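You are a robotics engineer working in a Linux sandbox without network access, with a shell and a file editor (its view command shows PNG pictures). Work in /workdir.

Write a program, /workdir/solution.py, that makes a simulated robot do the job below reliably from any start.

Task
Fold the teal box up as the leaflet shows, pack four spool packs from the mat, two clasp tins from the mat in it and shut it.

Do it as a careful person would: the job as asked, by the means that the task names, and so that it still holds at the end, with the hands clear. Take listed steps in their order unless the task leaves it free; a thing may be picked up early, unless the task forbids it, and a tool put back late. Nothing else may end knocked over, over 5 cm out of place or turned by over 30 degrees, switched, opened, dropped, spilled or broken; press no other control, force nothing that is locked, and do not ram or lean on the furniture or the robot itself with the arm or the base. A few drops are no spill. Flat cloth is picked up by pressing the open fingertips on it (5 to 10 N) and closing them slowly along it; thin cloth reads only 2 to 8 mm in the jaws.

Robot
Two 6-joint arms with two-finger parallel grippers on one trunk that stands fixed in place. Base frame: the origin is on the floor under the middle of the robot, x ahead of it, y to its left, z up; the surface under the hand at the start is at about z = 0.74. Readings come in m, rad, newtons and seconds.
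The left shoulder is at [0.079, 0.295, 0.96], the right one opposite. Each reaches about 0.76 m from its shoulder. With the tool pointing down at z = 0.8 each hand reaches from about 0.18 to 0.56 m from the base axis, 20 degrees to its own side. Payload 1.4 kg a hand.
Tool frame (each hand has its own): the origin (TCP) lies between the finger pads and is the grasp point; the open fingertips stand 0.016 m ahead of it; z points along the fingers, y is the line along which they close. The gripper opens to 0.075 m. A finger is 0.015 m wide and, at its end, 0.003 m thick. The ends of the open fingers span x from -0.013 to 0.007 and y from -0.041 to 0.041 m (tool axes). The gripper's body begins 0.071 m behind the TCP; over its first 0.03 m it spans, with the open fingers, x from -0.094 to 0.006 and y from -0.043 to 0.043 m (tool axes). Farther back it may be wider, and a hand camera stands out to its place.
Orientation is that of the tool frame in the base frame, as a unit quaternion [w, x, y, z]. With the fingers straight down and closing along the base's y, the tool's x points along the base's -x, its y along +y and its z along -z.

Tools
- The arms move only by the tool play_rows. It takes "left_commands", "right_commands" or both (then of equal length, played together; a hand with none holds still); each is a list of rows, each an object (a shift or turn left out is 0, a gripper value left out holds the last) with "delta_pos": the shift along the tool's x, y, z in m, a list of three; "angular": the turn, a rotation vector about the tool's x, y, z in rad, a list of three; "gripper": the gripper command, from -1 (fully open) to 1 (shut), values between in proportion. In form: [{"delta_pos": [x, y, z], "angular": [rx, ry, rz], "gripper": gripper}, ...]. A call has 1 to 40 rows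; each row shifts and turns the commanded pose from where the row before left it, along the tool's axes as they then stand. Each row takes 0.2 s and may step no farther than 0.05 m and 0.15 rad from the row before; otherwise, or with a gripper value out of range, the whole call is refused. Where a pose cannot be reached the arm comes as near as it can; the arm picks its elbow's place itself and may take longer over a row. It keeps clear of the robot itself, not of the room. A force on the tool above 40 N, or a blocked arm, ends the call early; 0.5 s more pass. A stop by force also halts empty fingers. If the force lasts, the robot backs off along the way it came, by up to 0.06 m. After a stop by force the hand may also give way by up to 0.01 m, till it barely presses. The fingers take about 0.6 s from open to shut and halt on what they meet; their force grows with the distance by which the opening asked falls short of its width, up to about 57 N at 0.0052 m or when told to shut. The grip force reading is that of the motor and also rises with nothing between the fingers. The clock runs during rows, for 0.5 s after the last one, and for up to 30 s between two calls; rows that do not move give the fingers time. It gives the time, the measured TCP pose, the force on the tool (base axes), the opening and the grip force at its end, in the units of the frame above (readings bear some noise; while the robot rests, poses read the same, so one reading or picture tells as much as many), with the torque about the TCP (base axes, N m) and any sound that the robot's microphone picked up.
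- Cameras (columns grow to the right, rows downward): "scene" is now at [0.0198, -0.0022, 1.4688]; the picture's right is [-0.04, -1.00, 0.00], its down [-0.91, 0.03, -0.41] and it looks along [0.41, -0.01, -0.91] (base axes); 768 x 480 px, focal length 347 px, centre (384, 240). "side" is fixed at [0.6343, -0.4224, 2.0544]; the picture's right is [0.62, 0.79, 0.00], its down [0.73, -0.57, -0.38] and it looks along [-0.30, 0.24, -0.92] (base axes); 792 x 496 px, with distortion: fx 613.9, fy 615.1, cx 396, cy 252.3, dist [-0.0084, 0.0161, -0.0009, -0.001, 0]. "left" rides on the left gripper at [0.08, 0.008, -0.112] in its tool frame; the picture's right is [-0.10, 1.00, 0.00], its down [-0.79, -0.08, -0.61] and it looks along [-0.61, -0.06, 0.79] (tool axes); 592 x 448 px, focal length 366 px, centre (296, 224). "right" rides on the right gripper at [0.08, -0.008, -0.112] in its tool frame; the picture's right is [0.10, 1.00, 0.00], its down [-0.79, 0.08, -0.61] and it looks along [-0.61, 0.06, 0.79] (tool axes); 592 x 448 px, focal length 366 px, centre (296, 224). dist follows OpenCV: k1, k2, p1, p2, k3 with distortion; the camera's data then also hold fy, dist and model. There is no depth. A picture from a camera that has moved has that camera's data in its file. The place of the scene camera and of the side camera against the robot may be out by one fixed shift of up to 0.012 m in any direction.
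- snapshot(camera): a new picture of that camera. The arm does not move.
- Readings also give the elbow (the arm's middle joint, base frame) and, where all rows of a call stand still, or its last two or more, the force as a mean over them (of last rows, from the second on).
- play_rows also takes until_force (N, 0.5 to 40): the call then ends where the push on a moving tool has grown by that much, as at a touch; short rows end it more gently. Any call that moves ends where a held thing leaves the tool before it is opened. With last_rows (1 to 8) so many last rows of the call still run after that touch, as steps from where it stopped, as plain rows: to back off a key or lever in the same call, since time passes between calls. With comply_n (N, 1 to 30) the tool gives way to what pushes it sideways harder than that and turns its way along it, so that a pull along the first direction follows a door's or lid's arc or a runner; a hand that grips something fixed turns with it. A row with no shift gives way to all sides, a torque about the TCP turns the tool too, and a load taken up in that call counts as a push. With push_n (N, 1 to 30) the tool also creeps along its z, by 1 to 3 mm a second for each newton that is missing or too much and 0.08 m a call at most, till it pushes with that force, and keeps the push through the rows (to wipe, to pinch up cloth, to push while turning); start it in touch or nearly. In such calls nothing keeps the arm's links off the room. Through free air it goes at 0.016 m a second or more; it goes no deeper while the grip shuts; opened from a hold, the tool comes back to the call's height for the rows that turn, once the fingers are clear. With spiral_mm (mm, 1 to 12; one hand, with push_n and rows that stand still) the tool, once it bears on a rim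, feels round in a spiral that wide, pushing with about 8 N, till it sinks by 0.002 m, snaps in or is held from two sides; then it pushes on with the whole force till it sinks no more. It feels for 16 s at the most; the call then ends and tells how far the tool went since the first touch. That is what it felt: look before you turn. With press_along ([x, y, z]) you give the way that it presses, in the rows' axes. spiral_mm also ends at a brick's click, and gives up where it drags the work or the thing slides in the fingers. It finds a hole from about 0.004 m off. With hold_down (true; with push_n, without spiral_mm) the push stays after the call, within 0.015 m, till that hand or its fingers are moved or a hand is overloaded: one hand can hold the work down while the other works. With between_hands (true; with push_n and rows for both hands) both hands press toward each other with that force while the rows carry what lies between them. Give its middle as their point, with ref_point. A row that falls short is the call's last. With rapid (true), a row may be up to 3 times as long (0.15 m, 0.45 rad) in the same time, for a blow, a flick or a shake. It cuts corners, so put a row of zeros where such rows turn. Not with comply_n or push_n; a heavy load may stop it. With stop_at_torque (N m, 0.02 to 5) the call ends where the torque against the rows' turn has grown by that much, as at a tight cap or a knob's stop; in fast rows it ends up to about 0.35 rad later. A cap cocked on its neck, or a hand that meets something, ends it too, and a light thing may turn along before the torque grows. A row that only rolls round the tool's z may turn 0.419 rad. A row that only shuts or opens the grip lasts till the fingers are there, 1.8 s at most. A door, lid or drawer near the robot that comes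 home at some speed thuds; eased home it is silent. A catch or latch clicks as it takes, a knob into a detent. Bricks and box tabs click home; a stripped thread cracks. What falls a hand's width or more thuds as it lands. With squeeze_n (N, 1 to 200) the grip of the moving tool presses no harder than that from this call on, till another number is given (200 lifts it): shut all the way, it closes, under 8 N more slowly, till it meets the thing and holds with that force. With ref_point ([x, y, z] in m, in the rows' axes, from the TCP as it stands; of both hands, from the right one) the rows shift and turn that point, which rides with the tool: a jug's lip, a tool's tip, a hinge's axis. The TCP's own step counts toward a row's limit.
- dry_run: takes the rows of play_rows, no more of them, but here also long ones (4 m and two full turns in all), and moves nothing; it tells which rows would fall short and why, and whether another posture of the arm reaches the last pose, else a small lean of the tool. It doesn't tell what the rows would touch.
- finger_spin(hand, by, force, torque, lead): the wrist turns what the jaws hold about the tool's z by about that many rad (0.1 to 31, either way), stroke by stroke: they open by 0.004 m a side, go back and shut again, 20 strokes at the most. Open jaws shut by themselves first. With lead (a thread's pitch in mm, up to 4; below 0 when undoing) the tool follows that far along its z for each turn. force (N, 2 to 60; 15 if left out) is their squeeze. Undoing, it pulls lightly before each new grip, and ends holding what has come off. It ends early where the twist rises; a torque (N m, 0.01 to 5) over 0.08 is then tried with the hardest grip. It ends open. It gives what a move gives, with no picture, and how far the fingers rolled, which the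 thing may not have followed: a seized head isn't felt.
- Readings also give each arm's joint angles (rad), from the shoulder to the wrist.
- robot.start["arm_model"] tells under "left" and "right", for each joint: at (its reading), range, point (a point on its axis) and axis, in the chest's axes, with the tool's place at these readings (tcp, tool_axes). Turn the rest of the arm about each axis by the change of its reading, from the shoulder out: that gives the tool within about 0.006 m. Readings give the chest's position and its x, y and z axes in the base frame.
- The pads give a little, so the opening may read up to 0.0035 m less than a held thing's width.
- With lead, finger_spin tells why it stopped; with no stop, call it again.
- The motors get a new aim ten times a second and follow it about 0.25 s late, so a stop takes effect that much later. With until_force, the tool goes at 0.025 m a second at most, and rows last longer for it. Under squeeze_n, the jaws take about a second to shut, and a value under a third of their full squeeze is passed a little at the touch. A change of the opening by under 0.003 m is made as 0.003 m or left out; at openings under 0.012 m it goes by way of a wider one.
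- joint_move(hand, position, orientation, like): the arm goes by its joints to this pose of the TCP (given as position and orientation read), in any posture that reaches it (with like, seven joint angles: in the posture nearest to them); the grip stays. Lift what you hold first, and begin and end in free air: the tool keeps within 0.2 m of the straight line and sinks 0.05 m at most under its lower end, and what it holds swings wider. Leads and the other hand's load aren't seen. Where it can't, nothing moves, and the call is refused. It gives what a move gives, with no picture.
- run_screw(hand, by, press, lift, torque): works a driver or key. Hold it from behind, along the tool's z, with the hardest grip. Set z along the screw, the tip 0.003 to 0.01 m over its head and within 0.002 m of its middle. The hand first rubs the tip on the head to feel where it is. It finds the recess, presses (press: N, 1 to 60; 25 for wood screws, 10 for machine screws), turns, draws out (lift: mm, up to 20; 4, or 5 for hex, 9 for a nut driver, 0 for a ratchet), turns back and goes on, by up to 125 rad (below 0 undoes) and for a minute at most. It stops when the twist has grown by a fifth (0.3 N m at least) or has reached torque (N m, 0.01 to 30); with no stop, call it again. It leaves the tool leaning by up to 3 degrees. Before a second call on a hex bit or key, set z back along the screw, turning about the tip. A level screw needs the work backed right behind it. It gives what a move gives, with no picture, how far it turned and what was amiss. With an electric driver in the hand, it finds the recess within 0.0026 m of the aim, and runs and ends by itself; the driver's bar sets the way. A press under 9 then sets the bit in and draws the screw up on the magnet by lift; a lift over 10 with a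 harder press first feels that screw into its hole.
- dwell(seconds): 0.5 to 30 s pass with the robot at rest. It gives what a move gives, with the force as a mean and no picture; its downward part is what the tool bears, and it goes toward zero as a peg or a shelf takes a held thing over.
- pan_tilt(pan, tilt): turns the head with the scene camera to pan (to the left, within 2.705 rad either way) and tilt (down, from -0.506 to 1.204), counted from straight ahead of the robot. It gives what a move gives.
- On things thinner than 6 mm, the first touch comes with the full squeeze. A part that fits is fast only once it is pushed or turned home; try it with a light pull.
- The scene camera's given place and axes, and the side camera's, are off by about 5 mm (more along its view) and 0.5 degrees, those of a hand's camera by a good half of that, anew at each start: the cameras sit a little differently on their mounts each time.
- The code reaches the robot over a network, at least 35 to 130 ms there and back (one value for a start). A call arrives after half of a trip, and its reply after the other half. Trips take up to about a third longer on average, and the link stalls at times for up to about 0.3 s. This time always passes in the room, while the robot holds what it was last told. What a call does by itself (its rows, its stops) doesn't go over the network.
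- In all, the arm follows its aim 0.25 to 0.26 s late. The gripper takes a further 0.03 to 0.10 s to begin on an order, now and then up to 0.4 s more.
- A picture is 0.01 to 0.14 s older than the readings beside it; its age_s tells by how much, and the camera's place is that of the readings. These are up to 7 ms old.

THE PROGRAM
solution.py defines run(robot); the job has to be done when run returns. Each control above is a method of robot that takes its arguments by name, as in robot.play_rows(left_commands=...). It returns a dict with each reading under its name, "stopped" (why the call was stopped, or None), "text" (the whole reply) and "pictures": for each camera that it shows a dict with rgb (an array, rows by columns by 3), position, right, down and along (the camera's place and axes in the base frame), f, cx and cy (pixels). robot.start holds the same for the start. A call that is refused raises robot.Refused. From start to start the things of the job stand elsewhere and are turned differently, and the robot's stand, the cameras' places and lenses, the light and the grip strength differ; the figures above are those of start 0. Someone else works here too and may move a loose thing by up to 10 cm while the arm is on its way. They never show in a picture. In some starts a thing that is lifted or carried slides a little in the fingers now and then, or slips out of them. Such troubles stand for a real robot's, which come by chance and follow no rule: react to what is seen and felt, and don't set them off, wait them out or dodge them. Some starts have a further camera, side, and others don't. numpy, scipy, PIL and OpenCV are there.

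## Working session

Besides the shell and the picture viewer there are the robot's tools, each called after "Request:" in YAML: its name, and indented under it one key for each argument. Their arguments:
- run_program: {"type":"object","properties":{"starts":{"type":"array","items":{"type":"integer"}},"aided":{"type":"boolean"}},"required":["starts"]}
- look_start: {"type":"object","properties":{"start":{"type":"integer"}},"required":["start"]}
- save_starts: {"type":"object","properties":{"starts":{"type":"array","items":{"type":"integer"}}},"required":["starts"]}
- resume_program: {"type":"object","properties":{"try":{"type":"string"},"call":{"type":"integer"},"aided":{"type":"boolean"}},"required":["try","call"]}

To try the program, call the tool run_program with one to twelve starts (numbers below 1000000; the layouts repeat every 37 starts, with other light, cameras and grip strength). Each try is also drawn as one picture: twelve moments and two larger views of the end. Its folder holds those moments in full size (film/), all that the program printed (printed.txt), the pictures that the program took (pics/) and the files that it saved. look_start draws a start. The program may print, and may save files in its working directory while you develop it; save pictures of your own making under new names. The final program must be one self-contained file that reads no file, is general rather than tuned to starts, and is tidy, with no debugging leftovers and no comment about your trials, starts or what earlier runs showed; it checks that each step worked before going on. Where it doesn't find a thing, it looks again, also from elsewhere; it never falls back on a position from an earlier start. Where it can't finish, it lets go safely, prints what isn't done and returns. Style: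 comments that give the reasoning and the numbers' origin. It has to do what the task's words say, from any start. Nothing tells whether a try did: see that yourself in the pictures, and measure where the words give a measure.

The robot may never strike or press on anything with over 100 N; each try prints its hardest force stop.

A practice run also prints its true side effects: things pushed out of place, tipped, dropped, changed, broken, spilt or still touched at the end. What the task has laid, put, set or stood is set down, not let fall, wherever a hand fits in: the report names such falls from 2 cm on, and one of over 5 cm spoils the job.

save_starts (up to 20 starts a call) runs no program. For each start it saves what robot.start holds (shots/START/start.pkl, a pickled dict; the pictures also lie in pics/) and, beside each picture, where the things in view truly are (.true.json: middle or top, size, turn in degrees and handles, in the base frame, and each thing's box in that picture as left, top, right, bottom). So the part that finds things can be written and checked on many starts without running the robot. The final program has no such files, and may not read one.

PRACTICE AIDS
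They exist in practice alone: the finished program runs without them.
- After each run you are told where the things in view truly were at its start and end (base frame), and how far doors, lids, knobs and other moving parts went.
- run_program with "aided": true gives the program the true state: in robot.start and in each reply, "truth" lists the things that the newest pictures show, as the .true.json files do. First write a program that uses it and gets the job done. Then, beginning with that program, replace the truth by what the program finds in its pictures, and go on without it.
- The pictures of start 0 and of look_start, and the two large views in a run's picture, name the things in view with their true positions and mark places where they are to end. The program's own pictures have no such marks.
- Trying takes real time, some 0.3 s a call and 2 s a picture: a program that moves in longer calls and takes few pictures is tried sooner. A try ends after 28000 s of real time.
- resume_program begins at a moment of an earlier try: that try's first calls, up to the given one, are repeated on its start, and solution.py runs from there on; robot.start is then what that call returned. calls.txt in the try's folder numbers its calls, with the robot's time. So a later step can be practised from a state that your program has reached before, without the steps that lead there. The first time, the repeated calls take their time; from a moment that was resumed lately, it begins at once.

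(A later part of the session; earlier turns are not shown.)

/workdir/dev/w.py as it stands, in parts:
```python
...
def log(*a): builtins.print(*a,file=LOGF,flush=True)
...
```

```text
791 spool pack: right hand out of reach, approached as far as the arm can: row 5 (row 5: the arm would meet the ro
806 spool pack: right hand out of reach, approached as far as the arm can: row 2 (row 2: the arm would meet the ro
820 spool pack: right hand out of reach, approached as far as the arm can: row 5 (row 5: the arm would meet the ro
835 spool pack: right hand out of reach, approached as far as the arm can: row 3 (row 3: the arm would meet the ro
849 spool pack: right hand out of reach, approached as far as the arm can: row 5 (row 5: the arm would meet the ro
864 spool pack: right hand out of reach, approached as far as the arm can: row 3 (row 3: the arm would meet the ro
878 spool pack: right hand out of reach, approached as far as the arm can: row 5 (row 5: the arm would meet the ro
893 spool pack: right hand out of reach, approached as far as the arm can: row 3 (row 3: the arm would meet the ro
922 spool pack: the spool pack is not squarely in the jaws
936 spool pack: right hand out of reach, approached as far as the arm can: row 3 (row 3: the arm would meet the ro
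951 spool pack: right hand out of reach, approached as far as the arm can: row 4 (row 4: the arm would meet the ro
980 spool pack: right hand out of reach, approached as far as the arm can: row 5 (row 5: the arm would meet the ro
1222 carry: stopped in row 37 (right hand): the force on the tool passed its limit at 46 N (the readings are from a
1241 carry: the box seems to have been moved
1254 Not done: the lid is not shut.
fW7 fW10 fW23 fW87 c nW8 nW22 nW66 nW83 nbe90 fbe91 c nfe90 c ffe90 wt-1 wt6 wt1 c wt35 c FW45 FW44 c FW47 iw97 t t c t ng1 ng6 ng10 ng27 fg6 fg22 fg90 c ng84 ng85 fl2 fg94 fl6 fl18 fl67 c BW28 ir ir ir ir ir ir ir ir ir ir ir ir ir ir ir ir ir ir il il ir ir il c lid106 lid39 lid23 lid24 c c c c | [265 170 -11] fW=127 nW=124 ffe=92 nfe=130 fbe=85 nbe=81 FW=69 wt=83 iw=97 BW=79 lid=36 fl=-8 fg=72 ng=104 3685s

start 43: the program ran to its end; ended at 1001 s after 363 calls; force stops 1, the hardest at 40 N; side effects: order box front is still touched; order box inner is still touched; picture: runs/106_start43/film.png
truly, at the start (base frame, m): teal box middle [0.43, -0.085, 0.741], turned 157.0 degrees; spool pack middle [0.406, 0.315, 0.759], turned -84.0 degrees; teal box inside top [0.43, -0.087, 0.743], turned 157.0 degrees; spool pack middle [0.319, 0.303, 0.759], turned -78.0 degrees; spool pack middle [0.332, 0.21, 0.759], turned -87.0 degrees; spool pack middle [0.419, 0.222, 0.759], turned -76.0 degrees; clasp tin middle [0.494, 0.327, 0.756], turned -82.0 degrees; clasp tin middle [0.506, 0.233, 0.756], turned -82.0 degrees; teal box right side middle [0.316, -0.038, 0.741], turned to 0.0 degrees (shut 90.0, open 0.0); mat middle [0.413, 0.268, 0.742], turned -82.0 degrees; teal box right front ear middle [0.36, 0.066,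 0.741], turned to -0.0 degrees (shut 90.0, open 0.0); teal box right back ear middle [0.273, -0.142, 0.741], turned to 0.0 degrees (shut 90.0, open 0.0); teal box front wall middle [0.474, 0.019, 0.741], turned to -0.0 degrees (shut 90.0, open 0.0); teal box back wall middle [0.387, -0.19, 0.741], turned to -0.0 degrees (shut 90.0, open 0.0); teal box wall top middle [0.485, 0.047, 0.741], turned to -0.0 degrees (shut 90.0, open 0.0); teal box inner wall middle [0.496, 0.074, 0.741], turned to -0.0 degrees (shut 90.0, open 0.0)
truly, at the end (base frame, m): teal box middle [0.309, 0.439, 0.991], turned -139.0 degrees; spool pack middle [0.406, 0.315, 0.759], turned -84.0 degrees; teal box inside top [0.31, 0.438, 0.993], turned -139.0 degrees; spool pack middle [0.319, 0.303, 0.759], turned -78.0 degrees; spool pack middle [0.332, 0.21, 0.759], turned -87.0 degrees; spool pack middle [0.419, 0.222, 0.759], turned -76.0 degrees; clasp tin middle [0.494, 0.327, 0.756], turned -82.0 degrees; clasp tin middle [0.506, 0.233, 0.756], turned -82.0 degrees; teal box inner wall middle [0.272, 0.492, 1.035], turned to 80.6 degrees (shut 90.0, open 0.0); teal box front wall middle [0.255, 0.509, 1.022], turned to 84.4 degrees (shut 90.0, open 0.0); teal box wall top middle [0.26, 0.511, 1.05], turned to 53.7 degrees (shut 90.0, open 0.0); teal box right front ear middle [0.209, 0.461, 1.035], turned to 89.2 degrees (shut 90.0, open 0.0); teal box left front ear middle [0.309, 0.548, 1.011], turned to 89.2 degrees (shut 90.0, open 0.0); teal box right side middle [0.241, 0.378, 1.035], turned to 88.8 degrees (shut 90.0, open 0.0); teal box left side middle [0.385, 0.504, 1.0], turned to 88.8 degrees (shut 90.0, open 0.0); teal box right back ear middle [0.317, 0.334, 1.025], turned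 to 89.1 degrees (shut 90.0, open 0.0)
truly, parts that move: teal box right side turns from 90 (shut) to 0 (open) degrees: 0 at the start, 0 to 147.8 on the way, 88.8 at the end; teal box right front ear turns from 90 (shut) to 0 (open) degrees: -0 at the start, -27.8 to 153.8 on the way, 89.2 at the end; teal box right back ear turns from 90 (shut) to 0 (open) degrees: 0 at the start, -27.8 to 153.9 on the way, 89.1 at the end; teal box front wall turns from 90 (shut) to 0 (open) degrees: -0 at the start, -2.8 to 90.5 on the way, 84.4 at the end; teal box back wall turns from 90 (shut) to 0 (open) degrees: -0 at the start, -2.1 to 0.7 on the way, -2.1 at the end; teal box wall top turns from 90 (shut) to 0 (open) degrees: -0 at the start, -0.3 to 81.6 on the way, 53.7 at the end; teal box inner wall turns from 90 (shut) to 0 (open) degrees: -0 at the start, -0.1 to 109 on the way, 80.6 at the end; teal box lid flap turns from 90 (shut) to 0 (open) degrees: 0 at the start, 0 to 1.4 on the way, 0.9 at the end
250 wall top: left hand out of reach, approached as far as the arm can: row 7 (row 7: the arm would meet the other
303 front wall: stopped in row 3 (left hand): the arm was blocked (hand on the other arm); the commanded pose is n
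352 inner wall: stopped in row 2 (left hand): the force on the tool passed its limit at 40 N (the readings are fro
solution.py:809: RuntimeWarning: Mean of empty slice.
  distance = np.linalg.norm(view.place - (xs.mean(), ys.mean(), TABLE))
  ret = ret.dtype.type(ret / rcount)
atch(view, kind, xs, ys, yaws, MAT)
  File "solution.py", line 810, in match
    image = cv2.GaussianBlur(kind.feature(view.rgb), (0, 0), 0.001 * view.f / distance)
cv2.error: OpenCV(4.12.0) /io/opencv/modules/imgproc/src/smooth.dispatch.cpp:293: error: (-215:Assertion failed) ksize.width > 0 && ksize.width % 2 == 1 && ksize.height > 0 && ksize.height % 2 == 1 in function 'createGaussianKernels'


nW17 nW32 nW83 c fW6 fW18 fW87 nW86 fbe92 c nbe92 nfe87 ffe88 wt5 wt37 FW48 c | [495 654 37] fW=50 nW=17 ffe=56 fbe=89 nbe=3 wt=29 iw=-15 BW=-4 lid=7 fg=-4 ng=-36 1215s

start 59: the program ran to its end; ended at 1515 s after 575 calls; force stops 1, the hardest at 40 N; side effects: order box front is still touched; order box inner is still touched; picture: runs/106_start59/film.png
truly, at the start (base frame, m): teal box middle [0.485, -0.14, 0.741], turned -177.0 degrees; spool pack middle [0.515, 0.26, 0.759], turned 114.0 degrees; teal box inside top [0.485, -0.142, 0.743], turned -177.0 degrees; spool pack middle [0.628, 0.198, 0.759], turned 112.0 degrees; spool pack middle [0.599, 0.288, 0.759], turned 103.0 degrees; spool pack middle [0.544, 0.171, 0.759], turned 106.0 degrees; clasp tin middle [0.461, 0.144, 0.756], turned 108.0 degrees; clasp tin middle [0.432, 0.233, 0.756], turned 108.0 degrees; mat middle [0.53, 0.216, 0.742], turned 108.0 degrees; teal box right front ear middle [0.355, -0.035, 0.741], turned to -0.0 degrees (shut 90.0, open 0.0); teal box right side middle [0.362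, -0.148, 0.741], turned to 0.0 degrees (shut 90.0, open 0.0); teal box inner wall middle [0.474, 0.032, 0.741], turned to -0.0 degrees (shut 90.0, open 0.0); teal box wall top middle [0.476, 0.003, 0.741], turned to -0.0 degrees (shut 90.0, open 0.0); teal box front wall middle [0.478, -0.027, 0.741], turned to -0.0 degrees (shut 90.0, open 0.0); teal box right back ear middle [0.369, -0.26, 0.741], turned to 0.0 degrees (shut 90.0, open 0.0); teal box left front ear middle [0.601, -0.021, 0.741], turned to -0.0 degrees (shut 90.0, open 0.0)
truly, at the end (base frame, m): teal box middle [0.303, 0.419, 0.976], turned -141.0 degrees; spool pack middle [0.515, 0.26, 0.759], turned 114.0 degrees; teal box inside top [0.305, 0.418, 0.977], turned -141.0 degrees; spool pack middle [0.628, 0.198, 0.759], turned 112.0 degrees; spool pack middle [0.599, 0.288, 0.759], turned 103.0 degrees; spool pack middle [0.544, 0.171, 0.759], turned 106.0 degrees; clasp tin middle [0.461, 0.144, 0.756], turned 108.0 degrees; clasp tin middle [0.432, 0.233, 0.756], turned 108.0 degrees; teal box inner wall middle [0.278, 0.477, 1.028], turned to 103.0 degrees (shut 90.0, open 0.0); teal box front wall middle [0.26, 0.493, 1.014], turned to 82.8 degrees (shut 90.0, open 0.0); teal box wall top middle [0.269, 0.496, 1.042], turned to 28.5 degrees (shut 90.0, open 0.0); teal box right front ear middle [0.214, 0.447, 1.035], turned to 89.2 degrees (shut 90.0, open 0.0); teal box left front ear middle [0.313, 0.528, 0.992], turned to 89.2 degrees (shut 90.0, open 0.0); teal box right side middle [0.242, 0.363, 1.031], turned to 89.8 degrees (shut 90.0, open 0.0); teal box left side middle [0.383, 0.479, 0.97], turned to 90.0 degrees (shut 90.0, open 0.0); teal box right back ear middle [0.312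, 0.314, 1.009], turned to 89.2 degrees (shut 90.0, open 0.0)
truly, parts that move: teal box right front ear turns from 90 (shut) to 0 (open) degrees: -0 at the start, -26.7 to 154.9 on the way, 89.2 at the end; teal box right side turns from 90 (shut) to 0 (open) degrees: 0 at the start, 0 to 147.4 on the way, 89.8 at the end; teal box inner wall turns from 90 (shut) to 0 (open) degrees: -0 at the start, -0 to 139.2 on the way, 103 at the end; teal box wall top turns from 90 (shut) to 0 (open) degrees: -0 at the start, -13.9 to 58.5 on the way, 28.5 at the end; teal box front wall turns from 90 (shut) to 0 (open) degrees: -0 at the start, -2.8 to 90.6 on the way, 82.8 at the end; teal box right back ear turns from 90 (shut) to 0 (open) degrees: 0 at the start, -27 to 154.2 on the way, 89.2 at the end; teal box left front ear turns from 90 (shut) to 0 (open) degrees: -0 at the start, -38.4 to 153 on the way, 89.2 at the end; teal box right lid wing turns from 90 (shut) to 0 (open) degrees: 0 at the start, 0 to 0.4 on the way, 0.2 at the end
508 inner wall: the left hand cannot reach [ 0.479 -0.074  0.752]
563 inner wall: stopped in row 2 (left hand): the force on the tool passed its limit at 40 N (the readings are fro
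solution.py:809: RuntimeWarning: Mean of empty slice.
  distance = np.linalg.norm(view.place - (xs.mean(), ys.mean(), TABLE))
  ret = ret.dtype.type(ret / rcount)
atch(view, kind, xs, ys, yaws, MAT)
  File "solution.py", line 810, in match
    image = cv2.GaussianBlur(kind.feature(view.rgb), (0, 0), 0.001 * view.f / distance)
cv2.error: OpenCV(4.12.0) /io/opencv/modules/imgproc/src/smooth.dispatch.cpp:293: error: (-215:Assertion failed) ksize.width > 0 && ksize.width % 2 == 1 && ksize.height > 0 && ksize.height % 2 == 1 in function 'createGaussianKernels'


d nW9 nW21 nW66 c fW9 fW21 fW88 nW31 fW91 nW80 nW89 c nbe91 nfe90 ffe89 c fbe91 c wt33 c FW49 FW49 FW49 c FW50 FW49 c FW51 iw13 c | [453 611 25] fW=43 nW=40 ffe=50 nfe=3 fbe=82 nbe=96 FW=3 wt=15 iw=5 BW=-6 lid=2 fg=112 ng=42 1786s
```

```bash
cd /workdir; cat dev/lg.sh; for s in 0 41 57; do echo == $s; awk '/STEP lid/{n++} n==1' runs/106_start$s/log.txt | grep -v "travel:" | sed -E 's/ (fW|nW|ffe|nfe|fbe|nbe|FW|wt|iw)=[0-9-]+//g; s/stroke:[0-9]+<perform:[0-9]+//; s/ g[0-9.]+\/[0-9]+//g' | cut -c1-190 | head -24; done
```

```text
#!/bin/bash
# lg.sh run [from-regex] [to-regex]: log without travel lines
sed -n "/${2:-STAGE raise_sides}/,/${3:-STEPS}/p" /workdir/runs/$1/log.txt | grep -v -E "^[0-9]+ [0-9]+s travel" | sed -E 's/^([0-9]+) [0-9]+s ([a-z_]+):[0-9]+<[a-zA-Z_<>]+:[0-9]+/\1 \2/; s/\| items.*//' | cut -c1-${W:-140}
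== 0
STEP lid m=1.30 s=1.01 r+1,22/l-1,13 BW=89 lid=92 fl=87
937 2470s pin:1613<stroke:1933 L(-45 -5 41) e(-5 -1 -0) F(0 -0 4) [375 -171 -1] BW=34 fl=61 fg=91 ng=88
938 2473s pin:1614<stroke:1933 lag86/24 L(-44 -9 34) e(-4 -5 5) F(-1 1 12) [375 -171 -1] BW=34 fl=61 fg=91 ng=88
941 2479s  R(-11 -264 94) e(-1 -1 -1) F(5 -6 -1) [375 -171 -1] BW=34 fl=61 fg=91 ng=88
942 2487s  R(-16 -7 151) e(-6 4 -0) F(-0 -2 5) [375 -171 -1] BW=34 lid=41 fl=61 fg=91 ng=88
943 2491s  L(-38 147 89) e(2 -0 -0) F(6 -6 -3) [375 -171 -1] BW=34 lid=41 fl=61 fg=91 ng=88
944 2493s  R(-17 5 126) e(-7 4 -1) F(-0 -1 4) [375 -171 -1] BW=34 lid=53 fl=61 fg=91 ng=88
947 2499s  L(9 97 134) e(9 40 -6) F(-7 18 -2) [376 -199 -8] BW=90 lid=67 fl=19 fg=90 ng=88
948 2501s  L(-1 82 117) e(4 37 -14) F(11 -7 2) [370 -211 -5] BW=90 lid=69 fl=32 fg=90 ng=88
949 2505s  R(10 -89 59) e(20 3 23) F(-1 -4 16) [380 -211 -4] BW=88 lid=92 fl=-23 fg=88 ng=88
950 2506s  L(-8 50 118) e(-3 5 -10) F(8 -9 -1) R(11 -88 59) e(21 3 23) F(-0 -6 16) [381 -211 -4] BW=88 lid=92 fl=-23 fg=88 ng=88
951 2508s  L(-5 47 113) e(-4 -1 -7) F(7 -7 -2) R(11 -86 59) e(21 5 24) F(-1 -7 15) [381 -211 -4] BW=89 lid=90 fl=-20 fg=88 ng=88
952 2509s  L(-2 51 110) e(-4 -5 1) F(0 0 4) R(12 -85 60) e(22 6 24) F(-2 -5 14) [381 -210 -4] BW=90 lid=88 fl=-14 fg=88 ng=88
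953 2510s  L(-2 54 99) e(-4 -8 6) F(-0 -2 4) R(12 -85 60) e(22 6 24) F(-2 -5 13) [381 -210 -4] BW=90 lid=88 fl=-13 fg=88 ng=88
954 2512s  L(0 59 88) e(-3 -9 9) F(-1 -1 3) R(12 -85 60) e(22 6 24) F(-2 -4 13) [382 -210 -4] BW=90 lid=88 fl=-13 fg=88 ng=88
955 2513s  L(1 62 79) e(-3 -12 8) F(-1 1 -4) R(13 -85 60) e(23 6 25) F(-1 -4 13) [382 -210 -4] BW=90 lid=88 fl=-10 fg=88 ng=88
956 2515s  L(-0 95 65) e(-3 3 -5) F(-8 9 -0) R(13 -84 60) e(23 7 24) F(-0 -4 14) [382 -210 -4] BW=90 lid=88 fl=-2 fg=88 ng=88
957 2516s  L(2 92 59) e(-2 5 -7) F(-7 10 0) R(13 -84 60) e(23 7 24) F(-1 -6 13) [382 -210 -4] BW=90 lid=88 fl=-2 fg=88 ng=88
958 2518s  L(1 92 54) e(-2 6 -4) F(1 1 4) R(13 -84 60) e(23 7 24) F(-1 -6 15) [382 -209 -4] BW=90 lid=88 fl=7 fg=88 ng=88
959 2519s  L(1 92 50) e(-2 8 -3) F(1 2 7) R(14 -84 60) e(24 7 24) F(-1 -6 15) [382 -209 -4] BW=90 lid=88 fl=14 fg=88 ng=88
960 2520s  L(1 91 47) e(-2 9 -6) F(-5 8 7) R(14 -84 60) e(24 7 24) F(-1 -6 15) [382 -209 -4] BW=91 lid=87 fl=22 fg=88 ng=88
961 2526s  L(1 90 47) e(-2 9 -7) F(-4 7 6) [383 -209 -4] BW=90 lid=87 fl=25 fg=88 ng=88
962 2530s  L(5 84 91) e(3 3 -3) F(0 1 -5) [383 -209 -4] BW=90 lid=88 fl=2 fg=88 ng=88
963 2534s  R(-10 -118 122) e(0 7 2) F(0 2 -6) [375 -226 -5] BW=87 lid=82 fg=88 ng=88
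== 41
STEP lid m=1.76 s=1.11 r+1,22/l-1,13 BW=89 lid=92 fl=87
906 2398s pin:1613<stroke:1933 L(-45 -7 42) e(-5 -4 1) F(1 -1 4) [398 -144 0] BW=36 fl=56 fg=83 ng=90
907 2401s pin:1614<stroke:1933 lag86/24 L(-46 -12 35) e(-6 -8 6) F(1 -1 12) [398 -144 0] BW=36 fl=56 fg=83 ng=90
910 2407s  R(-10 -257 105) e(0 0 0) F(6 -7 -1) [398 -144 0] BW=36 fl=56 fg=83 ng=90
911 2415s  R(-14 -8 152) e(-4 3 1) F(-0 -3 5) [398 -144 0] BW=36 lid=39 fl=56 fg=83 ng=90
912 2419s  L(-40 147 86) e(-0 1 -3) F(5 -5 -4) [398 -144 0] BW=36 lid=40 fl=56 fg=83 ng=90
913 2421s  R(-6 7 140) e(4 6 13) F(-1 -4 9) [404 -123 -3] BW=90 lid=40 fl=56 fg=82 ng=90
916 2427s  L(4 77 157) e(4 20 17) F(-7 16 2) [405 -121 -3] BW=90 lid=40 fl=-54 fg=81 ng=90
917 2429s  L(3 72 133) e(5 25 13) F(7 -2 8) [405 -121 -3] BW=90 lid=40 fl=-54 fg=80 ng=90
918 2433s  R(-11 -94 37) e(-1 -2 2) F(-0 -2 4) [405 -121 -3] BW=68 lid=25 fl=-54 fg=80 ng=90
919 2434s  L(-6 49 100) e(-3 4 -9) F(8 -10 -0) R(-10 -92 37) e(-0 -1 1) F(1 -2 3) [405 -121 -3] BW=69 lid=25 fl=-54 fg=80 ng=90
920 2436s  L(-4 46 104) e(-4 -3 -6) F(7 -7 -2) R(-10 -90 37) e(-0 1 1) F(-0 -2 4) [405 -121 -3] BW=69 lid=25 fl=-54 fg=80 ng=90
921 2437s  L(1 53 103) e(-1 -3 -0) F(1 -0 3) R(-9 -87 37) e(1 4 2) F(1 -2 4) [405 -121 -3] BW=70 lid=25 fl=-54 fg=80 ng=90
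922 2438s  L(-2 55 95) e(-4 -7 4) F(-1 -1 4) R(-9 -87 37) e(1 4 2) F(0 -2 4) [405 -121 -3] BW=71 lid=25 fl=-54 fg=80 ng=90
923 2439s  L(-2 59 89) e(-4 -9 10) F(-0 -1 4) R(-9 -87 37) e(1 4 2) F(-0 -2 4) [405 -121 -3] BW=71 lid=25 fl=-54 fg=80 ng=90
924 2440s  L(-0 63 80) e(-4 -9 9) F(-3 4 -1) R(-10 -87 37) e(0 4 1) F(1 -2 3) [405 -121 -3] BW=71 lid=25 fl=-54 fg=80 ng=90
925 2443s  L(-2 94 65) e(-6 4 -4) F(-8 9 1) R(-10 -86 37) e(0 5 2) F(1 -2 4) [405 -121 -3] BW=71 lid=25 fl=-54 fg=80 ng=90
926 2444s  L(0 92 58) e(-5 7 -7) F(-5 8 1) R(-9 -86 37) e(1 5 2) F(-2 -2 4) [405 -121 -3] BW=71 lid=25 fl=-54 fg=80 ng=90
927 2445s  L(-2 94 46) e(-6 10 -11) F(-1 2 3) R(-9 -85 37) e(1 6 2) F(-1 -1 4) [405 -121 -3] BW=71 lid=25 fl=-54 fg=80 ng=90
928 2446s  L(-3 96 36) e(-8 15 -20) F(-7 8 0) R(-9 -85 37) e(1 6 2) F(-2 -3 3) [405 -121 -3] BW=71 lid=25 fl=-54 fg=80 ng=90
929 2448s  L(-14 110 28) e(-20 32 -32) F(-7 9 0) R(-10 -85 37) e(0 6 2) F(-1 -2 3) [405 -121 -3] BW=71 lid=25 fl=-54 fg=80 ng=90
930 2454s  L(-13 108 29) e(-19 31 -31) F(-6 8 1) [405 -121 -3] BW=71 lid=25 fl=-54 fg=80 ng=90
931 2458s  L(9 83 96) e(3 6 -4) F(1 1 -4) [407 -124 -4] BW=72 lid=26 fl=-54 fg=80 ng=90
932 2461s  R(-12 -125 118) e(-2 0 -2) F(1 1 -6) [407 -124 -4] BW=72 lid=24 fl=-7 fg=80 ng=90
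== 57
STEP lid m=2.11 s=1.15 r+1,22/l-1,13 BW=89 lid=92 fl=87
902 2426s pin:1613<stroke:1933 L(-46 -5 40) e(-6 -2 -1) F(1 -0 4) [425 -120 0] BW=35 fl=55 fg=84 ng=88
903 2429s pin:1614<stroke:1933 lag79/22 L(-41 -9 34) e(-1 -6 5) F(-2 1 12) [425 -120 0] BW=35 fl=55 fg=84 ng=88
906 2435s  R(-10 -258 101) e(-0 2 -0) F(7 -5 -1) [425 -120 0] BW=35 fl=55 fg=84 ng=88
907 2443s  R(-15 -7 155) e(-5 4 3) F(0 -4 9) [425 -120 0] BW=35 lid=40 fl=55 fg=84 ng=88
908 2447s  L(-37 147 89) e(3 1 -0) F(6 -3 -3) [425 -118 0] BW=35 lid=40 fl=55 fg=82 ng=88
909 2448s  R(-5 11 143) e(5 10 16) F(1 -3 10) [434 -93 -1] BW=35 lid=40 fl=55 fg=82 ng=88
912 2454s  L(-0 76 158) e(-0 20 17) F(-13 15 3) [434 -93 -1] BW=90 lid=40 fl=-54 fg=82 ng=88
913 2456s  L(0 74 130) e(0 26 11) F(8 -2 6) [434 -93 -1] BW=90 lid=40 fl=-53 fg=81 ng=88
914 2460s  R(-12 -91 36) e(-2 1 1) F(-5 -2 4) [434 -93 -1] BW=68 lid=25 fl=-53 fg=81 ng=88
915 2462s  L(-4 50 101) e(-4 4 -10) F(9 -7 -0) R(-11 -90 37) e(-1 2 2) F(-5 -3 3) [434 -93 -1] BW=70 lid=25 fl=-53 fg=81 ng=88
916 2463s  L(-3 47 104) e(-5 -2 -6) F(9 -5 -2) R(-10 -87 37) e(-0 4 2) F(-4 -2 3) [434 -93 -1] BW=71 lid=25 fl=-53 fg=81 ng=88
917 2464s  L(-2 50 104) e(-5 -5 0) F(-0 0 3) R(-9 -85 38) e(1 6 2) F(-6 -3 3) [434 -93 -1] BW=72 lid=25 fl=-53 fg=81 ng=88
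918 2465s  L(0 57 94) e(-4 -6 3) F(1 -0 4) R(-9 -85 38) e(1 6 2) F(-5 -2 3) [434 -93 -1] BW=72 lid=25 fl=-53 fg=81 ng=88
919 2467s  L(-1 58 86) e(-5 -10 6) F(1 -0 4) R(-9 -84 38) e(1 7 2) F(-5 -2 3) [434 -93 -1] BW=72 lid=25 fl=-53 fg=81 ng=88
920 2468s  L(-0 62 76) e(-5 -11 4) F(-0 0 -5) R(-9 -84 38) e(1 7 2) F(-7 -2 4) [434 -93 -1] BW=72 lid=25 fl=-53 fg=81 ng=88
921 2470s  L(2 94 68) e(-3 3 -5) F(-9 7 1) R(-9 -84 38) e(1 7 2) F(-6 -2 3) [434 -93 -1] BW=72 lid=25 fl=-53 fg=81 ng=88
922 2471s  L(-0 91 62) e(-4 5 -5) F(-5 5 1) R(-9 -84 38) e(1 8 2) F(-5 -3 4) [434 -93 -1] BW=72 lid=25 fl=-53 fg=81 ng=88
923 2472s  L(1 92 61) e(-3 6 2) F(4 -1 9) R(-9 -84 38) e(1 8 2) F(-6 -2 2) [434 -93 -1] BW=72 lid=25 fl=-53 fg=81 ng=88
924 2474s  L(0 92 59) e(-3 9 7) F(-0 1 13) R(-9 -83 38) e(1 8 2) F(-4 -1 3) [434 -93 -1] BW=72 lid=25 fl=-53 fg=81 ng=88
925 2475s  L(0 92 58) e(-3 11 8) F(-6 7 14) R(-9 -83 38) e(1 8 3) F(-5 -2 2) [434 -93 -1] BW=72 lid=25 fl=-53 fg=81 ng=88
926 2480s  L(1 92 58) e(-3 10 8) F(-7 6 14) [435 -93 -1] BW=72 lid=25 fl=-53 fg=81 ng=88
927 2484s  L(6 84 87) e(2 3 -3) F(0 0 -5) [435 -94 -1] BW=73 lid=25 fl=-53 fg=81 ng=88
928 2488s  R(-9 -127 118) e(1 -2 -2) F(1 1 -5) [435 -94 -1] BW=73 lid=24 fl=-5 fg=81 ng=88
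```

```bash
cd /workdir; cat > dev/st.sh <<'EOF'
#!/bin/bash
# st.sh run step nth [drop-regex]: the log of the nth step of that name
awk -v s="STEP $2" -v k=$3 'index($0,"STEP ")==1||index($0,"ITEM ")==1{on=0} index($0,s)==1{n++; if(n==k)on=1} on' /workdir/runs/$1/log.txt | grep -v -E "^[0-9]+ [0-9]+s travel" | sed -E "s/^([0-9]+) [0-9]+s ([a-z_]+):[0-9]+<[a-zA-Z_<>]+:[0-9]+/\1 \2/; s/ stroke//; s/\| items.*//; s/ (${4:-fW|nW|ffe|nfe|fbe|nbe})=[0-9-]+//g" | cut -c1-${W:-150}
EOF
chmod +x dev/st.sh; dev/st.sh 106_start44 "wall top" 1; dev/st.sh 106_start44 "wall top" 2;  for s in 0 9 41 44 43 13 63 40 57 68 59; do grep "STEP wall top" runs/106_start$s/log.txt | cut -c15-50 | tr '\n' ';'; echo $s; done
```

```text
STEP wall top m=1.26 s=0.94 r-1,20/l-1,15 wt=28
279 REFUSED joint_move it found no way there; nothing moved
280 land R(-19 168 13) e(1 3 3) g74.8/0 F(0 -1 6) [419 -401 7]
281 land lag63/20 R(-15 164 -0) e(5 2 2) g74.6/0 F(2 1 18) [419 -401 7]
282 prise lag63/20 R(-16 167 -0) e(4 3 2) g64.7/6 F(-2 0 20) [419 -400 7]
283 prise R(-16 164 10) e(4 -1 0) g59.6/7 F(-3 7 16) [419 -400 7] wt=11 iw=11
284 L(49 207 34) e(-3 2 -2) g37.0/0 F(-6 9 4) [419 -400 7] wt=11 iw=11
285 L(56 175 25) e(4 4 -5) g37.4/2 F(0 4 -4) [419 -400 7] wt=11 iw=11
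286 R(-17 167 11) e(3 2 1) g66.0/0 F(-0 4 18) [419 -400 7] wt=12 iw=11
287 lag76/20 L(56 167 32) e(4 14 -21) g36.7/0 F(-7 20 -3) [417 -405 6] wt=20 iw=13
288 L(53 237 106) e(1 1 1) g37.0/0 F(6 -8 -3) [416 -405 6] wt=8
289 R(-19 169 72) e(1 0 -1) g74.8/0 F(-1 -1 -5) [416 -405 6] wt=8
294 LOOK [423 -423 6] FW=-5 wt=12 | err [1 -1 0] FW=-5 wt=4 
STEP wall top m=1.27 s=0.94 r-1,20/l-1,15 FW=-5 wt=28
299 REFUSED joint_move it found no way there; nothing moved
300 land R(-12 168 16) e(8 4 7) g74.8/0 F(-1 -0 8) [416 -405 6] wt=8
301 land lag65/20 R(-12 163 0) e(8 1 3) g74.6/0 F(1 1 18) [416 -405 6] wt=8
302 prise lag65/20 R(-12 163 -0) e(8 1 2) g70.4/8 F(0 -1 19) [416 -405 6] wt=8
303 prise lag60/20 R(-14 161 10) e(6 -1 -1) g60.7/7 F(-4 7 16) [415 -406 6] wt=20 iw=12
304 L(48 208 31) e(-4 3 -5) g37.0/0 F(-6 9 3) [415 -406 6] wt=20 iw=12
305 L(55 171 34) e(3 1 5) g37.4/1 F(-5 10 -3) [415 -406 6] wt=20 iw=12
306 R(-14 164 12) e(6 2 2) g66.9/0 F(-2 1 18) [415 -406 6] wt=22 iw=12
309 REFUSED joint_move it found no way there; nothing moved
309 L(53 172 35) e(-2 2 -4) g37.2/0 F(-1 2 -1) [415 -406 6] wt=21 iw=10
PRINT wall top: left hand out of reach, approached as far as the arm can: row 7 (row 7: the arm would meet the other arm; short by 0.015 m and 0.017 r
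310 back_off L(56 183 25) e(4 11 -10) g66.0/0 F(1 2 1) [415 -407 6] wt=9
311 back_off L(42 202 67) e(0 2 -4) g67.1/0 F(7 -10 -4) [415 -407 6] wt=9
312 back_off L(42 212 130) e(3 5 2) g67.1/0 F(-0 2 -4) [415 -407 6] wt=9
313 back_off R(-17 166 12) e(-1 3 1) g74.4/0 F(-0 2 18) [415 -407 6] wt=9
314 back_off lag59/22 R(-75 153 30) e(-45 1 -27) g75.0/0 F(0 2 -5) [403 -413 9] wt=9
315 back_off lag51/21 R(-67 151 88) e(-32 3 -28) g75.0/0 F(-0 1 -4) [403 -413 9] wt=9
320 LOOK [411 -431 9] FW=-4 wt=16 iw=-3 | err [1 -1 0] FW=-4 wt=7 iw=-4 
m=1.56 s=1.08 r-1,20/l-1,0 wt=28;m=0.75 s=0.75 r-1,20/l-1,0 FW=-4 wt=;m=1.60 s=1.09 r-1,20/l-1,0 FW=-3 wt=;0
m=1.77 s=0.75 r-1,20/l-1,0 wt=28;m=1.64 s=0.85 r-1,20/l-1,0 FW=-3 wt=;9
m=1.89 s=1.13 r-1,20/l-1,0 wt=28;41
m=1.26 s=0.94 r-1,20/l-1,15 wt=28;m=1.27 s=0.94 r-1,20/l-1,15 FW=-5 wt;m=1.63 s=0.98 r-1,20/l-1,15 FW=-4 wt;m=0.98 s=0.85 r-1,20/l-1,15 FW=-3 wt;m=0.98 s=0.88 r-1,20/l-1,15 FW=-4 wt;m=0.98 s=0.58 r-1,20/l-1,15 FW=-3 wt;m=0.94 s=0.84 r-1,20/l-1,15 FW=-4 wt;m=1.19 s=0.63 r-1,20/l-1,15 FW=-5 wt;m=1.62 s=0.69 r-1,20/l-1,15 FW=-5 wt;m=1.61 s=0.39 r-1,20/l-1,15 FW=-5 wt;44
m=1.47 s=0.97 r-1,8/l-1,0 wt=28;m=1.11 s=0.72 r-1,20/l-1,0 FW=-4 wt=;43
m=1.85 s=1.13 r-1,20/l-1,0 wt=28;13
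m=1.80 s=1.12 r-1,20/l-1,0 wt=28;63
m=1.43 s=1.06 r-1,20/l-1,0 wt=28;40
m=2.34 s=1.15 r-1,20/l-1,0 wt=28;57
m=1.33 s=0.95 r-1,8/l-1,0 wt=28;m=1.32 s=0.65 r-1,8/l-1,0 wt=28;m=1.32 s=0.65 r-1,8/l-1,0 FW=-3 wt=2;m=2.29 s=1.15 r-1,20/l-1,0 wt=28;68
m=2.60 s=1.15 r-1,20/l-1,0 wt=28;59
```

```bash
cd /workdir; dev/st.sh 106_start57 "front wall" 1 | tail -n +6; dev/st.sh 106_start57 "front wall" 2 | tail -n +6; for s in 0 9 41 43 13 63 40 57 68 59; do echo $s; awk '/^STEP/{on=($0~/front wall|inner wall/); if(on)printf "%s %s %s ", substr($2,1,1),$4,$6} /LOOK/&&on{print}' runs/106_start$s/log.txt | sed -E 's/ (fW|nW|ffe|nfe|fbe|nbe|BW|lid|fl|ng|fg)=[0-9-]+//g; s/\| items.*//; s/err \[[^]]*\]/e/; s/ LOOK//' ; done
```

```text
314 L(-19 149 55) e(1 -1 2) g52.1/1 F(-1 4 -6) [517 -243 1] FW=11 wt=22 iw=12
315 L(-20 131 81) e(-0 -5 6) g52.1/1 F(-1 3 -7) [517 -243 1] FW=30 wt=26 iw=14
316 L(-21 113 96) e(-1 -1 1) g52.1/1 F(-10 9 -0) [517 -243 1] FW=46 wt=25 iw=14
317 L(-24 83 101) e(-4 1 -5) g52.1/0 F(-11 11 2) [517 -243 1] FW=69 wt=24 iw=14
318 L(-22 53 100) e(-2 2 -6) g52.1/0 F(-11 11 2) [517 -243 1] FW=90 wt=24 iw=14
319 L(-22 45 92) e(-2 8 -6) g52.1/0 F(-12 13 5) [517 -243 1] FW=90 wt=40 iw=19
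320 L(-22 42 86) e(-2 12 -2) g51.8/0 F(-13 18 10) [517 -244 1] FW=91 wt=54 iw=19
321 lag66/9 L(-21 39 86) e(-1 12 11) g52.1/0 F(-13 17 12) [518 -246 0] FW=91 wt=55 iw=19
322 lag94/17 L(-20 38 85) e(-0 10 18) g52.1/1 F(-5 11 16) [518 -246 0] FW=91 wt=58 iw=19
323 lag106/22 L(-20 37 84) e(-0 9 17) g52.1/0 F(-3 8 15) [518 -247 0] FW=90 wt=60 iw=19
324 L(-17 139 141) e(3 0 1) g52.1/0 F(9 -6 -2) [518 -247 0] FW=52 wt=33 iw=9
325 unbrace R(-85 -85 96) e(-0 -1 -1) g74.5/0 F(0 0 -4) [520 -247 0] FW=51 wt=33 iw=9
330 LOOK [510 -243 -1] FW=53 wt=42 iw=-4 | err [0 -1 -1] FW=2 wt=9 iw=-13 
340 L(-25 65 110) e(-5 -9 6) g51.8/0 F(-10 9 3) [518 -247 0] FW=74 wt=40 iw=11
341 L(-23 41 100) e(-3 -2 -0) g51.8/0 F(-10 11 4) [518 -247 0] FW=87 wt=49 iw=13
342 L(-23 37 94) e(-3 -0 -4) g51.8/0 F(-10 10 4) [518 -247 0] FW=87 wt=55 iw=15
343 lag66/14 L(-23 33 92) e(-3 3 4) g52.1/1 F(-11 11 10) [518 -247 0] FW=90 wt=55 iw=16
344 lag91/21 L(-18 28 90) e(2 1 15) g52.4/2 F(-9 9 12) [518 -247 0] FW=90 wt=60 iw=17
345    ! stopped in row 6 (left hand): the arm was blocked (hand on the other arm); the commanded pose is now the measured one None
346    ! stopped in row 3 (left hand): the arm was blocked (hand on the other arm); the commanded pose is now the measured one None
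347    ! stopped in row 3 (left hand): the arm was blocked (hand on the other arm); the commanded pose is now the measured one None
348 lag114/29 L(-16 23 87) e(4 -5 20) g52.4/2 F(-10 9 12) R(-76 -34 5) e(-4 1 4) g52.9/4 F(-0 0 19) [518 -247 0] FW=90 wt=63 iw=18
349    ! stopped in row 16 (left hand): the arm was blocked (hand on the other arm); the commanded pose is now the measured one None
350    ! stopped in row 3 (left hand): the arm was blocked (hand on the other arm); the commanded pose is now the measured one None
351 lag114/30 L(-14 23 87) e(6 -5 20) g52.4/2 F(-10 8 12) R(-75 -34 5) e(-3 1 5) g52.9/4 F(-3 0 20) [518 -247 0] FW=90 wt=64 iw=18
352 L(-17 142 136) e(3 2 -4) g52.1/0 F(9 -6 -3) [518 -247 0] FW=52 wt=36 iw=9
353 unbrace R(-88 -84 92) e(-1 -0 -5) g74.5/0 F(2 1 -5) [520 -247 0] FW=51 wt=36 iw=9
358 LOOK [510 -243 -1] FW=53 wt=42 | err [0 -1 -1] FW=2 wt=5 iw=-10 
0
f m=1.81 l-1,20/r-1,24 386 [401 -260 -7] FW=56 wt=35 iw=-8 | e FW=6 wt=-3 iw=-9 
f m=1.79 l-1,20/r-1,24 409 [403 -260 -7] FW=56 wt=29 | e FW=6 wt=-10 iw=-3 
f m=1.79 l-1,20/r-1,24 432 [405 -261 -8] FW=56 wt=36 iw=-8 | e FW=6 wt=-3 iw=-9 
f m=1.89 l-1,20/r-1,24 464 [388 -219 -1] FW=56 wt=38 iw=-9 | e FW=5 iw=-11 
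f m=1.93 l-1,20/r-1,24 496 [384 -167 0] FW=56 wt=39 iw=-10 | e FW=5 iw=-12 
f m=1.89 l-1,20/r-1,24 519 [385 -168 -0] FW=56 wt=29 iw=2 | e FW=5 wt=-10 
i m=1.47 l-1,20/r-1,24 566 [386 -87 -1] FW=52 wt=57 | e wt=10 iw=-14 
i m=1.50 l-1,20/r-1,24 607 [392 -85 -1] FW=89 wt=83 iw=97 | e wt=4 iw=-4 
9
f m=1.62 l-1,20/r-1,24 374 [403 -268 -0] FW=53 wt=30 | e FW=3 wt=-4 iw=-2 
f m=1.65 l-1,20/r-1,24 397 [405 -271 -0] FW=52 wt=35 | e wt=-2 
f m=1.61 l-1,20/r-1,24 420 [406 -273 -1] FW=52 wt=46 iw=-11 | e wt=9 iw=-13 
f m=1.61 l-1,20/r-1,24 443 [407 -276 -1] FW=52 wt=46 iw=-11 | e wt=8 iw=-12 
f m=2.13 l-1,20/r-1,33 475 [406 -216 -0] FW=52 wt=63 iw=-2 | e wt=21 iw=-25 
i m=1.21 l-1,30/r-1,24 514 [408 -204 -2] FW=52 wt=79 iw=31 | e wt=35 iw=-34 
i m=2.25 l-1,30/r-1,24 554 [415 -202 -4] FW=52 wt=75 iw=36 | e wt=31 iw=-29 
i m=2.10 l-1,30/r-1,24 41
f m=2.10 l-1,20/r-1,24 352 [439 -289 -8] FW=53 wt=38 | e FW=3 wt=-2 iw=-3 
f m=2.09 l-1,20/r-1,24 375 [439 -290 -8] FW=52 wt=44 iw=-3 | e FW=2 wt=3 iw=-7 
f m=2.09 l-1,20/r-1,24 398 [438 -290 -8] FW=53 wt=44 iw=-3 | e FW=3 wt=2 iw=-7 
f m=2.37 l-1,20/r-1,24 448 [443 -244 -1] FW=52 wt=49 iw=-9 | e FW=2 wt=7 iw=-13 
f m=2.53 l-1,20/r-1,24 480 [437 -191 -0] FW=53 wt=40 | e FW=3 wt=-2 iw=-5 
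i m=2.61 l-1,30/r-1,24 515 [439 -225 0] FW=53 wt=53 iw=-8 | e wt=7 iw=-12 
i m=2.35 l-1,20/r-1,24 565 [431 -177 -0] FW=88 wt=83 iw=97 | e FW=-2 wt=4 iw=-3 
43
f m=1.00 l-1,20/r-1,12 314 [425 -244 17] FW=48 wt=64 iw=-11 | e wt=18 iw=-20 
i m=2.38 l-1,20/r-1,24 13
f m=1.33 l-1,20/r-1,24 358 [474 -241 -0] FW=38 wt=54 | e wt=-2 
i m=1.28 l-1,30/r-1,24 403 [469 -161 7] FW=89 wt=83 iw=97 | e  
63
f m=1.28 l-1,20/r-1,12 363 [461 -289 8] FW=4 wt=39 | e FW=-6 wt=5 iw=2 
f m=1.23 l-1,20/r-1,12 389 [460 -290 8] FW=48 wt=55 iw=-9 | e wt=9 iw=-15 
f m=1.17 l-1,20/r-1,12 412 [459 -291 8] FW=48 wt=45 iw=8 | e wt=-2 
i m=0.37 l-1,30/r-1,24 452 [451 -197 8] FW=89 wt=83 iw=97 | e 
40
f m=0.79 l-1,20/r-1,12 380 [386 -346 -2] FW=49 wt=31 | e FW=2 wt=-2 iw=-2 
f m=0.82 l-1,20/r-1,12 403 [388 -351 -3] FW=50 wt=36 iw=-6 | e FW=2 wt=3 iw=-7 
f m=2.29 l-1,20/r-1,24 435 [386 -266 -8] FW=53 wt=36 iw=-3 | e FW=2 iw=-4 
f m=2.30 l-1,20/r-1,24 464 [388 -266 -8] FW=52 wt=45 iw=-3 | e wt=3 iw=-7 
i m=2.09 l-1,20/r-1,24 496 [362 -193 -1] FW=52 wt=45 iw=-4 | e wt=3 iw=-6 
f m=2.21 l-1,20/r-1,24 519 [363 -195 -1] FW=52 wt=42 iw=2 | e iw=-2 
i m=1.51 l-1,20/r-1,24 550 [369 -190 -1] FW=52 wt=73 iw=4 | e wt=22 iw=-27 
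i m=1.61 l-1,20/r-1,24 591 [372 -193 -1] FW=89 wt=83 iw=97 | e wt=6 iw=-5 
57
f m=2.02 l-1,20/r-1,24 330 [510 -243 -1] FW=53 wt=42 iw=-4 | e FW=2 wt=9 iw=-13 
f m=2.08 l-1,20/r-1,24 358 [510 -243 -1] FW=53 wt=42 | e FW=2 wt=5 iw=-10 
f m=2.10 l-1,20/r-1,24 387 [513 -243 -1] FW=53 wt=51 iw=-8 | e FW=2 wt=13 iw=-17 
f m=2.02 l-1,20/r-1,24 410 [513 -244 -1] FW=53 wt=41 iw=3 | e FW=2 wt=2 iw=-6 
i m=2.07 l-1,20/r-1,24 458 [458 -56 10] FW=41 wt=50 iw=9 | e wt=3 iw=-6 
i m=1.13 l-1,20/r-1,24 499 [457 -63 10] FW=88 wt=83 iw=97 | e wt=3 iw=-2 
68
f m=1.99 l-1,20/r-1,24 386 [414 -293 -8] FW=45 wt=44 | e FW=3 wt=-4 iw=-2 
f m=1.94 l-1,20/r-1,24 409 [413 -294 -8] FW=44 wt=51 iw=-3 | e FW=2 iw=-5 
f m=3.08 l-1,20/r-1,24 441 [407 -170 -1] FW=47 wt=54 iw=-5 | e wt=3 iw=-6 
i m=1.36 l-1,20/r-1,24 480 [407 -180 -1] FW=89 wt=83 iw=97 | e wt=13 iw=-12 
59
f m=2.16 l-1,20/r-1,24 351 [497 -243 -0] FW=49 wt=38 iw=3 | e wt=33 iw=-35 
f m=2.20 l-1,20/r-1,24 374 [497 -243 -1] FW=49 wt=40 | e FW=-2 wt=35 iw=-37 
f m=2.21 l-1,20/r-1,24 397 [497 -244 -1] FW=49 wt=45 iw=-5 | e wt=40 iw=-43 
f m=2.43 l-1,20/r-1,24 429 [495 -191 -0] FW=50 wt=36 iw=4 | e wt=31 iw=-33 
f m=2.41 l-1,20/r-1,24 452 [495 -191 -0] FW=49 wt=35 iw=5 | e wt=30 iw=-32 
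f m=1.97 l-1,20/r-1,24 484 [482 -95 7] FW=51 wt=44 iw=-6 | e wt=39 iw=-44 
i m=2.00 l-1,20/r-1,24 522 [506 -168 6] FW=38 wt=60 iw=13 | e FW=-5 wt=59 iw=-57 
i m=1.99 l-1,20/r-1,24 
```

```bash
cd /workdir; D="fW|nW|ffe|nfe|fbe|nbe|BW|lid|fl"; dev/st.sh 106_start43 "inner wall" 1 "$D" | sed -E 's/\[[-0-9 ]+\] //' | tail -n +6 | head -24; dev/st.sh 106_start57 "inner wall" 2 "$D" | sed -E 's/\[[-0-9 ]+\] //'| grep -A12 "squeeze_home" | head -14; grep -n "inner wall'" src/p2*; sed -n 1,30p src/p2* | grep -v "^$"
```

```text
333 L(1 68 79) e(1 -9 10) g75.1/0 F(-1 4 -5) FW=90 wt=46 iw=9
334 L(-4 67 70) e(-4 1 -3) g75.1/0 F(-6 8 3) FW=90 wt=45 iw=9
335 L(0 74 59) e(0 0 4) g46.3/1 F(-1 4 5) FW=90 wt=47 iw=10
336 L(-1 71 53) e(-1 -1 5) g46.3/2 F(-6 11 6) FW=90 wt=60 iw=11
337 L(1 70 47) e(1 -0 4) g43.4/1 F(-7 12 8) FW=90 wt=69 iw=22
338 lag62/20 L(1 72 33) e(1 2 -3) g39.8/2 F(-3 4 7) FW=90 wt=72 iw=54
339 L(-2 72 23) e(-2 3 -8) g37.1/2 F(-3 4 6) FW=89 wt=74 iw=68
340 L(-4 73 19) e(-4 1 -8) g31.7/2 F(-5 6 4) FW=89 wt=75 iw=76
341 unbrace R(-91 -83 94) e(-1 1 -3) g75.1/0 F(-1 2 -4) FW=88 wt=78 iw=74
342 squeeze_home L(-6 80 8) e(-6 8 -7) g27.5/2 F(-9 8 3) FW=88 wt=82 iw=78
343 squeeze_home L(-4 78 5) e(-4 6 -6) g28.4/2 F(-8 10 4) FW=88 wt=80 iw=78
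344    ! stopped in row 3 (left hand): the held thing left the tool; the commanded pose is now the measured one None
345 squeeze_home L(-4 78 6) e(-4 -4 -5) g20.2/7 F(-4 8 2) R(-92 -84 96) e(-1 0 -1) g75.1/0 F(1 2 -4) FW=89 wt=80 iw=88
346    ! stopped in row 4 (left hand): the held thing left the tool; the commanded pose is now the measured one None
347 squeeze_home L(-4 82 6) e(-4 -2 -5) g15.7/0 F(5 -7 -2) R(-92 -85 97) e(-2 -1 -0) g75.1/0 F(1 2 -5) FW=90 wt=71 iw=108
348 squeeze_home L(-2 84 7) e(-2 -2 -4) g11.9/0 F(7 -11 -2) FW=90 wt=71 iw=108
349 squeeze_home L(-0 87 7) e(-0 -1 -4) g8.8/22 F(6 -10 -2) FW=90 wt=72 iw=108
350 squeeze_home L(0 82 13) e(0 -1 -3) g15.8/0 F(2 -1 -4) FW=90 wt=72 iw=107
351 squeeze_home lag78/19 L(1 90 13) e(1 3 2) g8.6/33 F(2 -4 18) FW=90 wt=72 iw=108
352    ! stopped in row 2 (left hand): the force on the tool passed its limit at 40 N (the readings are from after the stop); the commanded pose is no
352 squeeze_home L(-2 91 5) e(0 0 0) g13.0/2 F(1 -1 2) FW=90 wt=70 iw=109
PRINT inner wall: stopped in row 2 (left hand): the force on the tool passed its limit at 40 N (the readings are from after the stop); the commanded p
353 back_off L(-2 95 6) e(-1 3 1) g43.2/0 F(-0 -1 -0) FW=86 wt=58 iw=81
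354 back_off L(-17 96 48) e(-2 5 -5) g43.7/3 F(5 -4 -4) [387 -114 1 T5] FW=85 wt=55 iw=80
478 squeeze_home L(-2 74 15) e(-2 1 -0) g27.5/1 F(-4 4 5) FW=89 wt=97 iw=58
479 squeeze_home L(-2 74 11) e(-2 2 -0) g28.1/2 F(-6 8 4) FW=89 wt=97 iw=59
480 squeeze_home L(0 71 12) e(0 -6 1) g24.0/21 F(-6 10 4) FW=89 wt=94 iw=66
481 squeeze_home L(2 71 13) e(2 -9 2) g17.5/16 F(8 -6 0) FW=89 wt=78 iw=91
482 squeeze_home L(2 72 13) e(2 -11 2) g14.0/14 F(7 -10 1) FW=89 wt=72 iw=101
483 squeeze_home L(3 73 13) e(3 -11 2) g10.8/17 F(7 -9 0) FW=90 wt=70 iw=107
484 squeeze_home L(-1 66 16) e(-1 -2 0) g15.9/0 F(1 1 -5) FW=90 wt=70 iw=107
485 squeeze_home lag79/19 L(-0 72 14) e(-0 -1 3) g8.6/35 F(-3 -1 20) FW=90 wt=73 iw=108
486 squeeze_home L(1 68 29) e(1 1 -1) g15.7/0 F(0 1 -4) FW=90 wt=77 iw=102
487 squeeze_home lag77/19 L(0 72 26) e(0 -0 1) g8.9/31 F(2 -4 18) FW=90 wt=78 iw=102
488    ! stopped in row 2 (left hand): the force on the tool passed its limit at 40 N (the readings are from after the stop); the commanded pose is no
488 squeeze_home L(-10 84 5) e(0 0 0) g12.7/0 F(-1 0 3) FW=90 wt=80 iw=99
PRINT inner wall: stopped in row 2 (left hand): the force on the tool passed its limit at 40 N (the readings are from after the stop); the commanded p
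489 back_off L(-11 89 6) e(-1 5 1) g42.1/0 F(1 -1 1) FW=90 wt=80 iw=99
30:              'inner wall': strip('wall top', INNER_HINGE, INNER_END, 0.0935, 0.0906, cut_end=1),
44:        panels[end + ' tab'] = panel('inner wall', (0.053, INNER_END), (0, 1), [
53:STANDING, TUCKED = 78, {'wall top': 83, 'inner wall': 97}
# ------------------------------------------------------------------------ box
# The box's own frame: origin under the middle of its base, x toward the far side wall,
# y toward the front wall. The blank's measures were taken from close hand pictures.
BOARD = 0.003
SIDE_HINGE, FRONT_HINGE, EAR_HINGE, WING_HINGE = 0.0965, 0.0865, 0.083, 0.092
TOP_HINGE, INNER_HINGE, INNER_END = 0.1396, 0.1463, 0.1973
LID_HINGE, FLAP_HINGE = -0.14, -0.303
WALL, WING, FLAP, LID = 0.053, 0.0447, 0.0443, LID_HINGE - FLAP_HINGE
ENDS = {'near': -1, 'far': 1}
# outline: flat corners (x, y); cut: for each edge from that corner on, whether it is a cut edge
Panel = namedtuple('Panel', 'parent hinge outward outline cut')
def make_panels():
    def panel(parent, hinge, outward, corners, mirror=(1, 1)):
        corners = np.array(corners, float)
        return Panel(parent, np.r_[np.multiply(hinge, mirror), BOARD / 2], np.r_[np.multiply(outward, mirror), 0],
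                     corners[:, :2] * mirror, corners[:, 2] > 0)
    def strip(parent, y0, y1, half0, half1, cut_end=0, cut_sides=1):
        return panel(parent, (0, y0), (0, np.sign(y1 - y0)),
                     [(half0, y0, cut_sides), (half1, y1, cut_end), (-half1, y1, cut_sides), (-half0, y0, 0)])
    panels = {'base': strip(None, -FRONT_HINGE, FRONT_HINGE, SIDE_HINGE, SIDE_HINGE, cut_sides=0),
              'front wall': strip('base', FRONT_HINGE, TOP_HINGE, 0.098, 0.098),
              'wall top': strip('front wall', TOP_HINGE, INNER_HINGE, 0.0935, 0.0935),
              'inner wall': strip('wall top', INNER_HINGE, INNER_END, 0.0935, 0.0906, cut_end=1),
```

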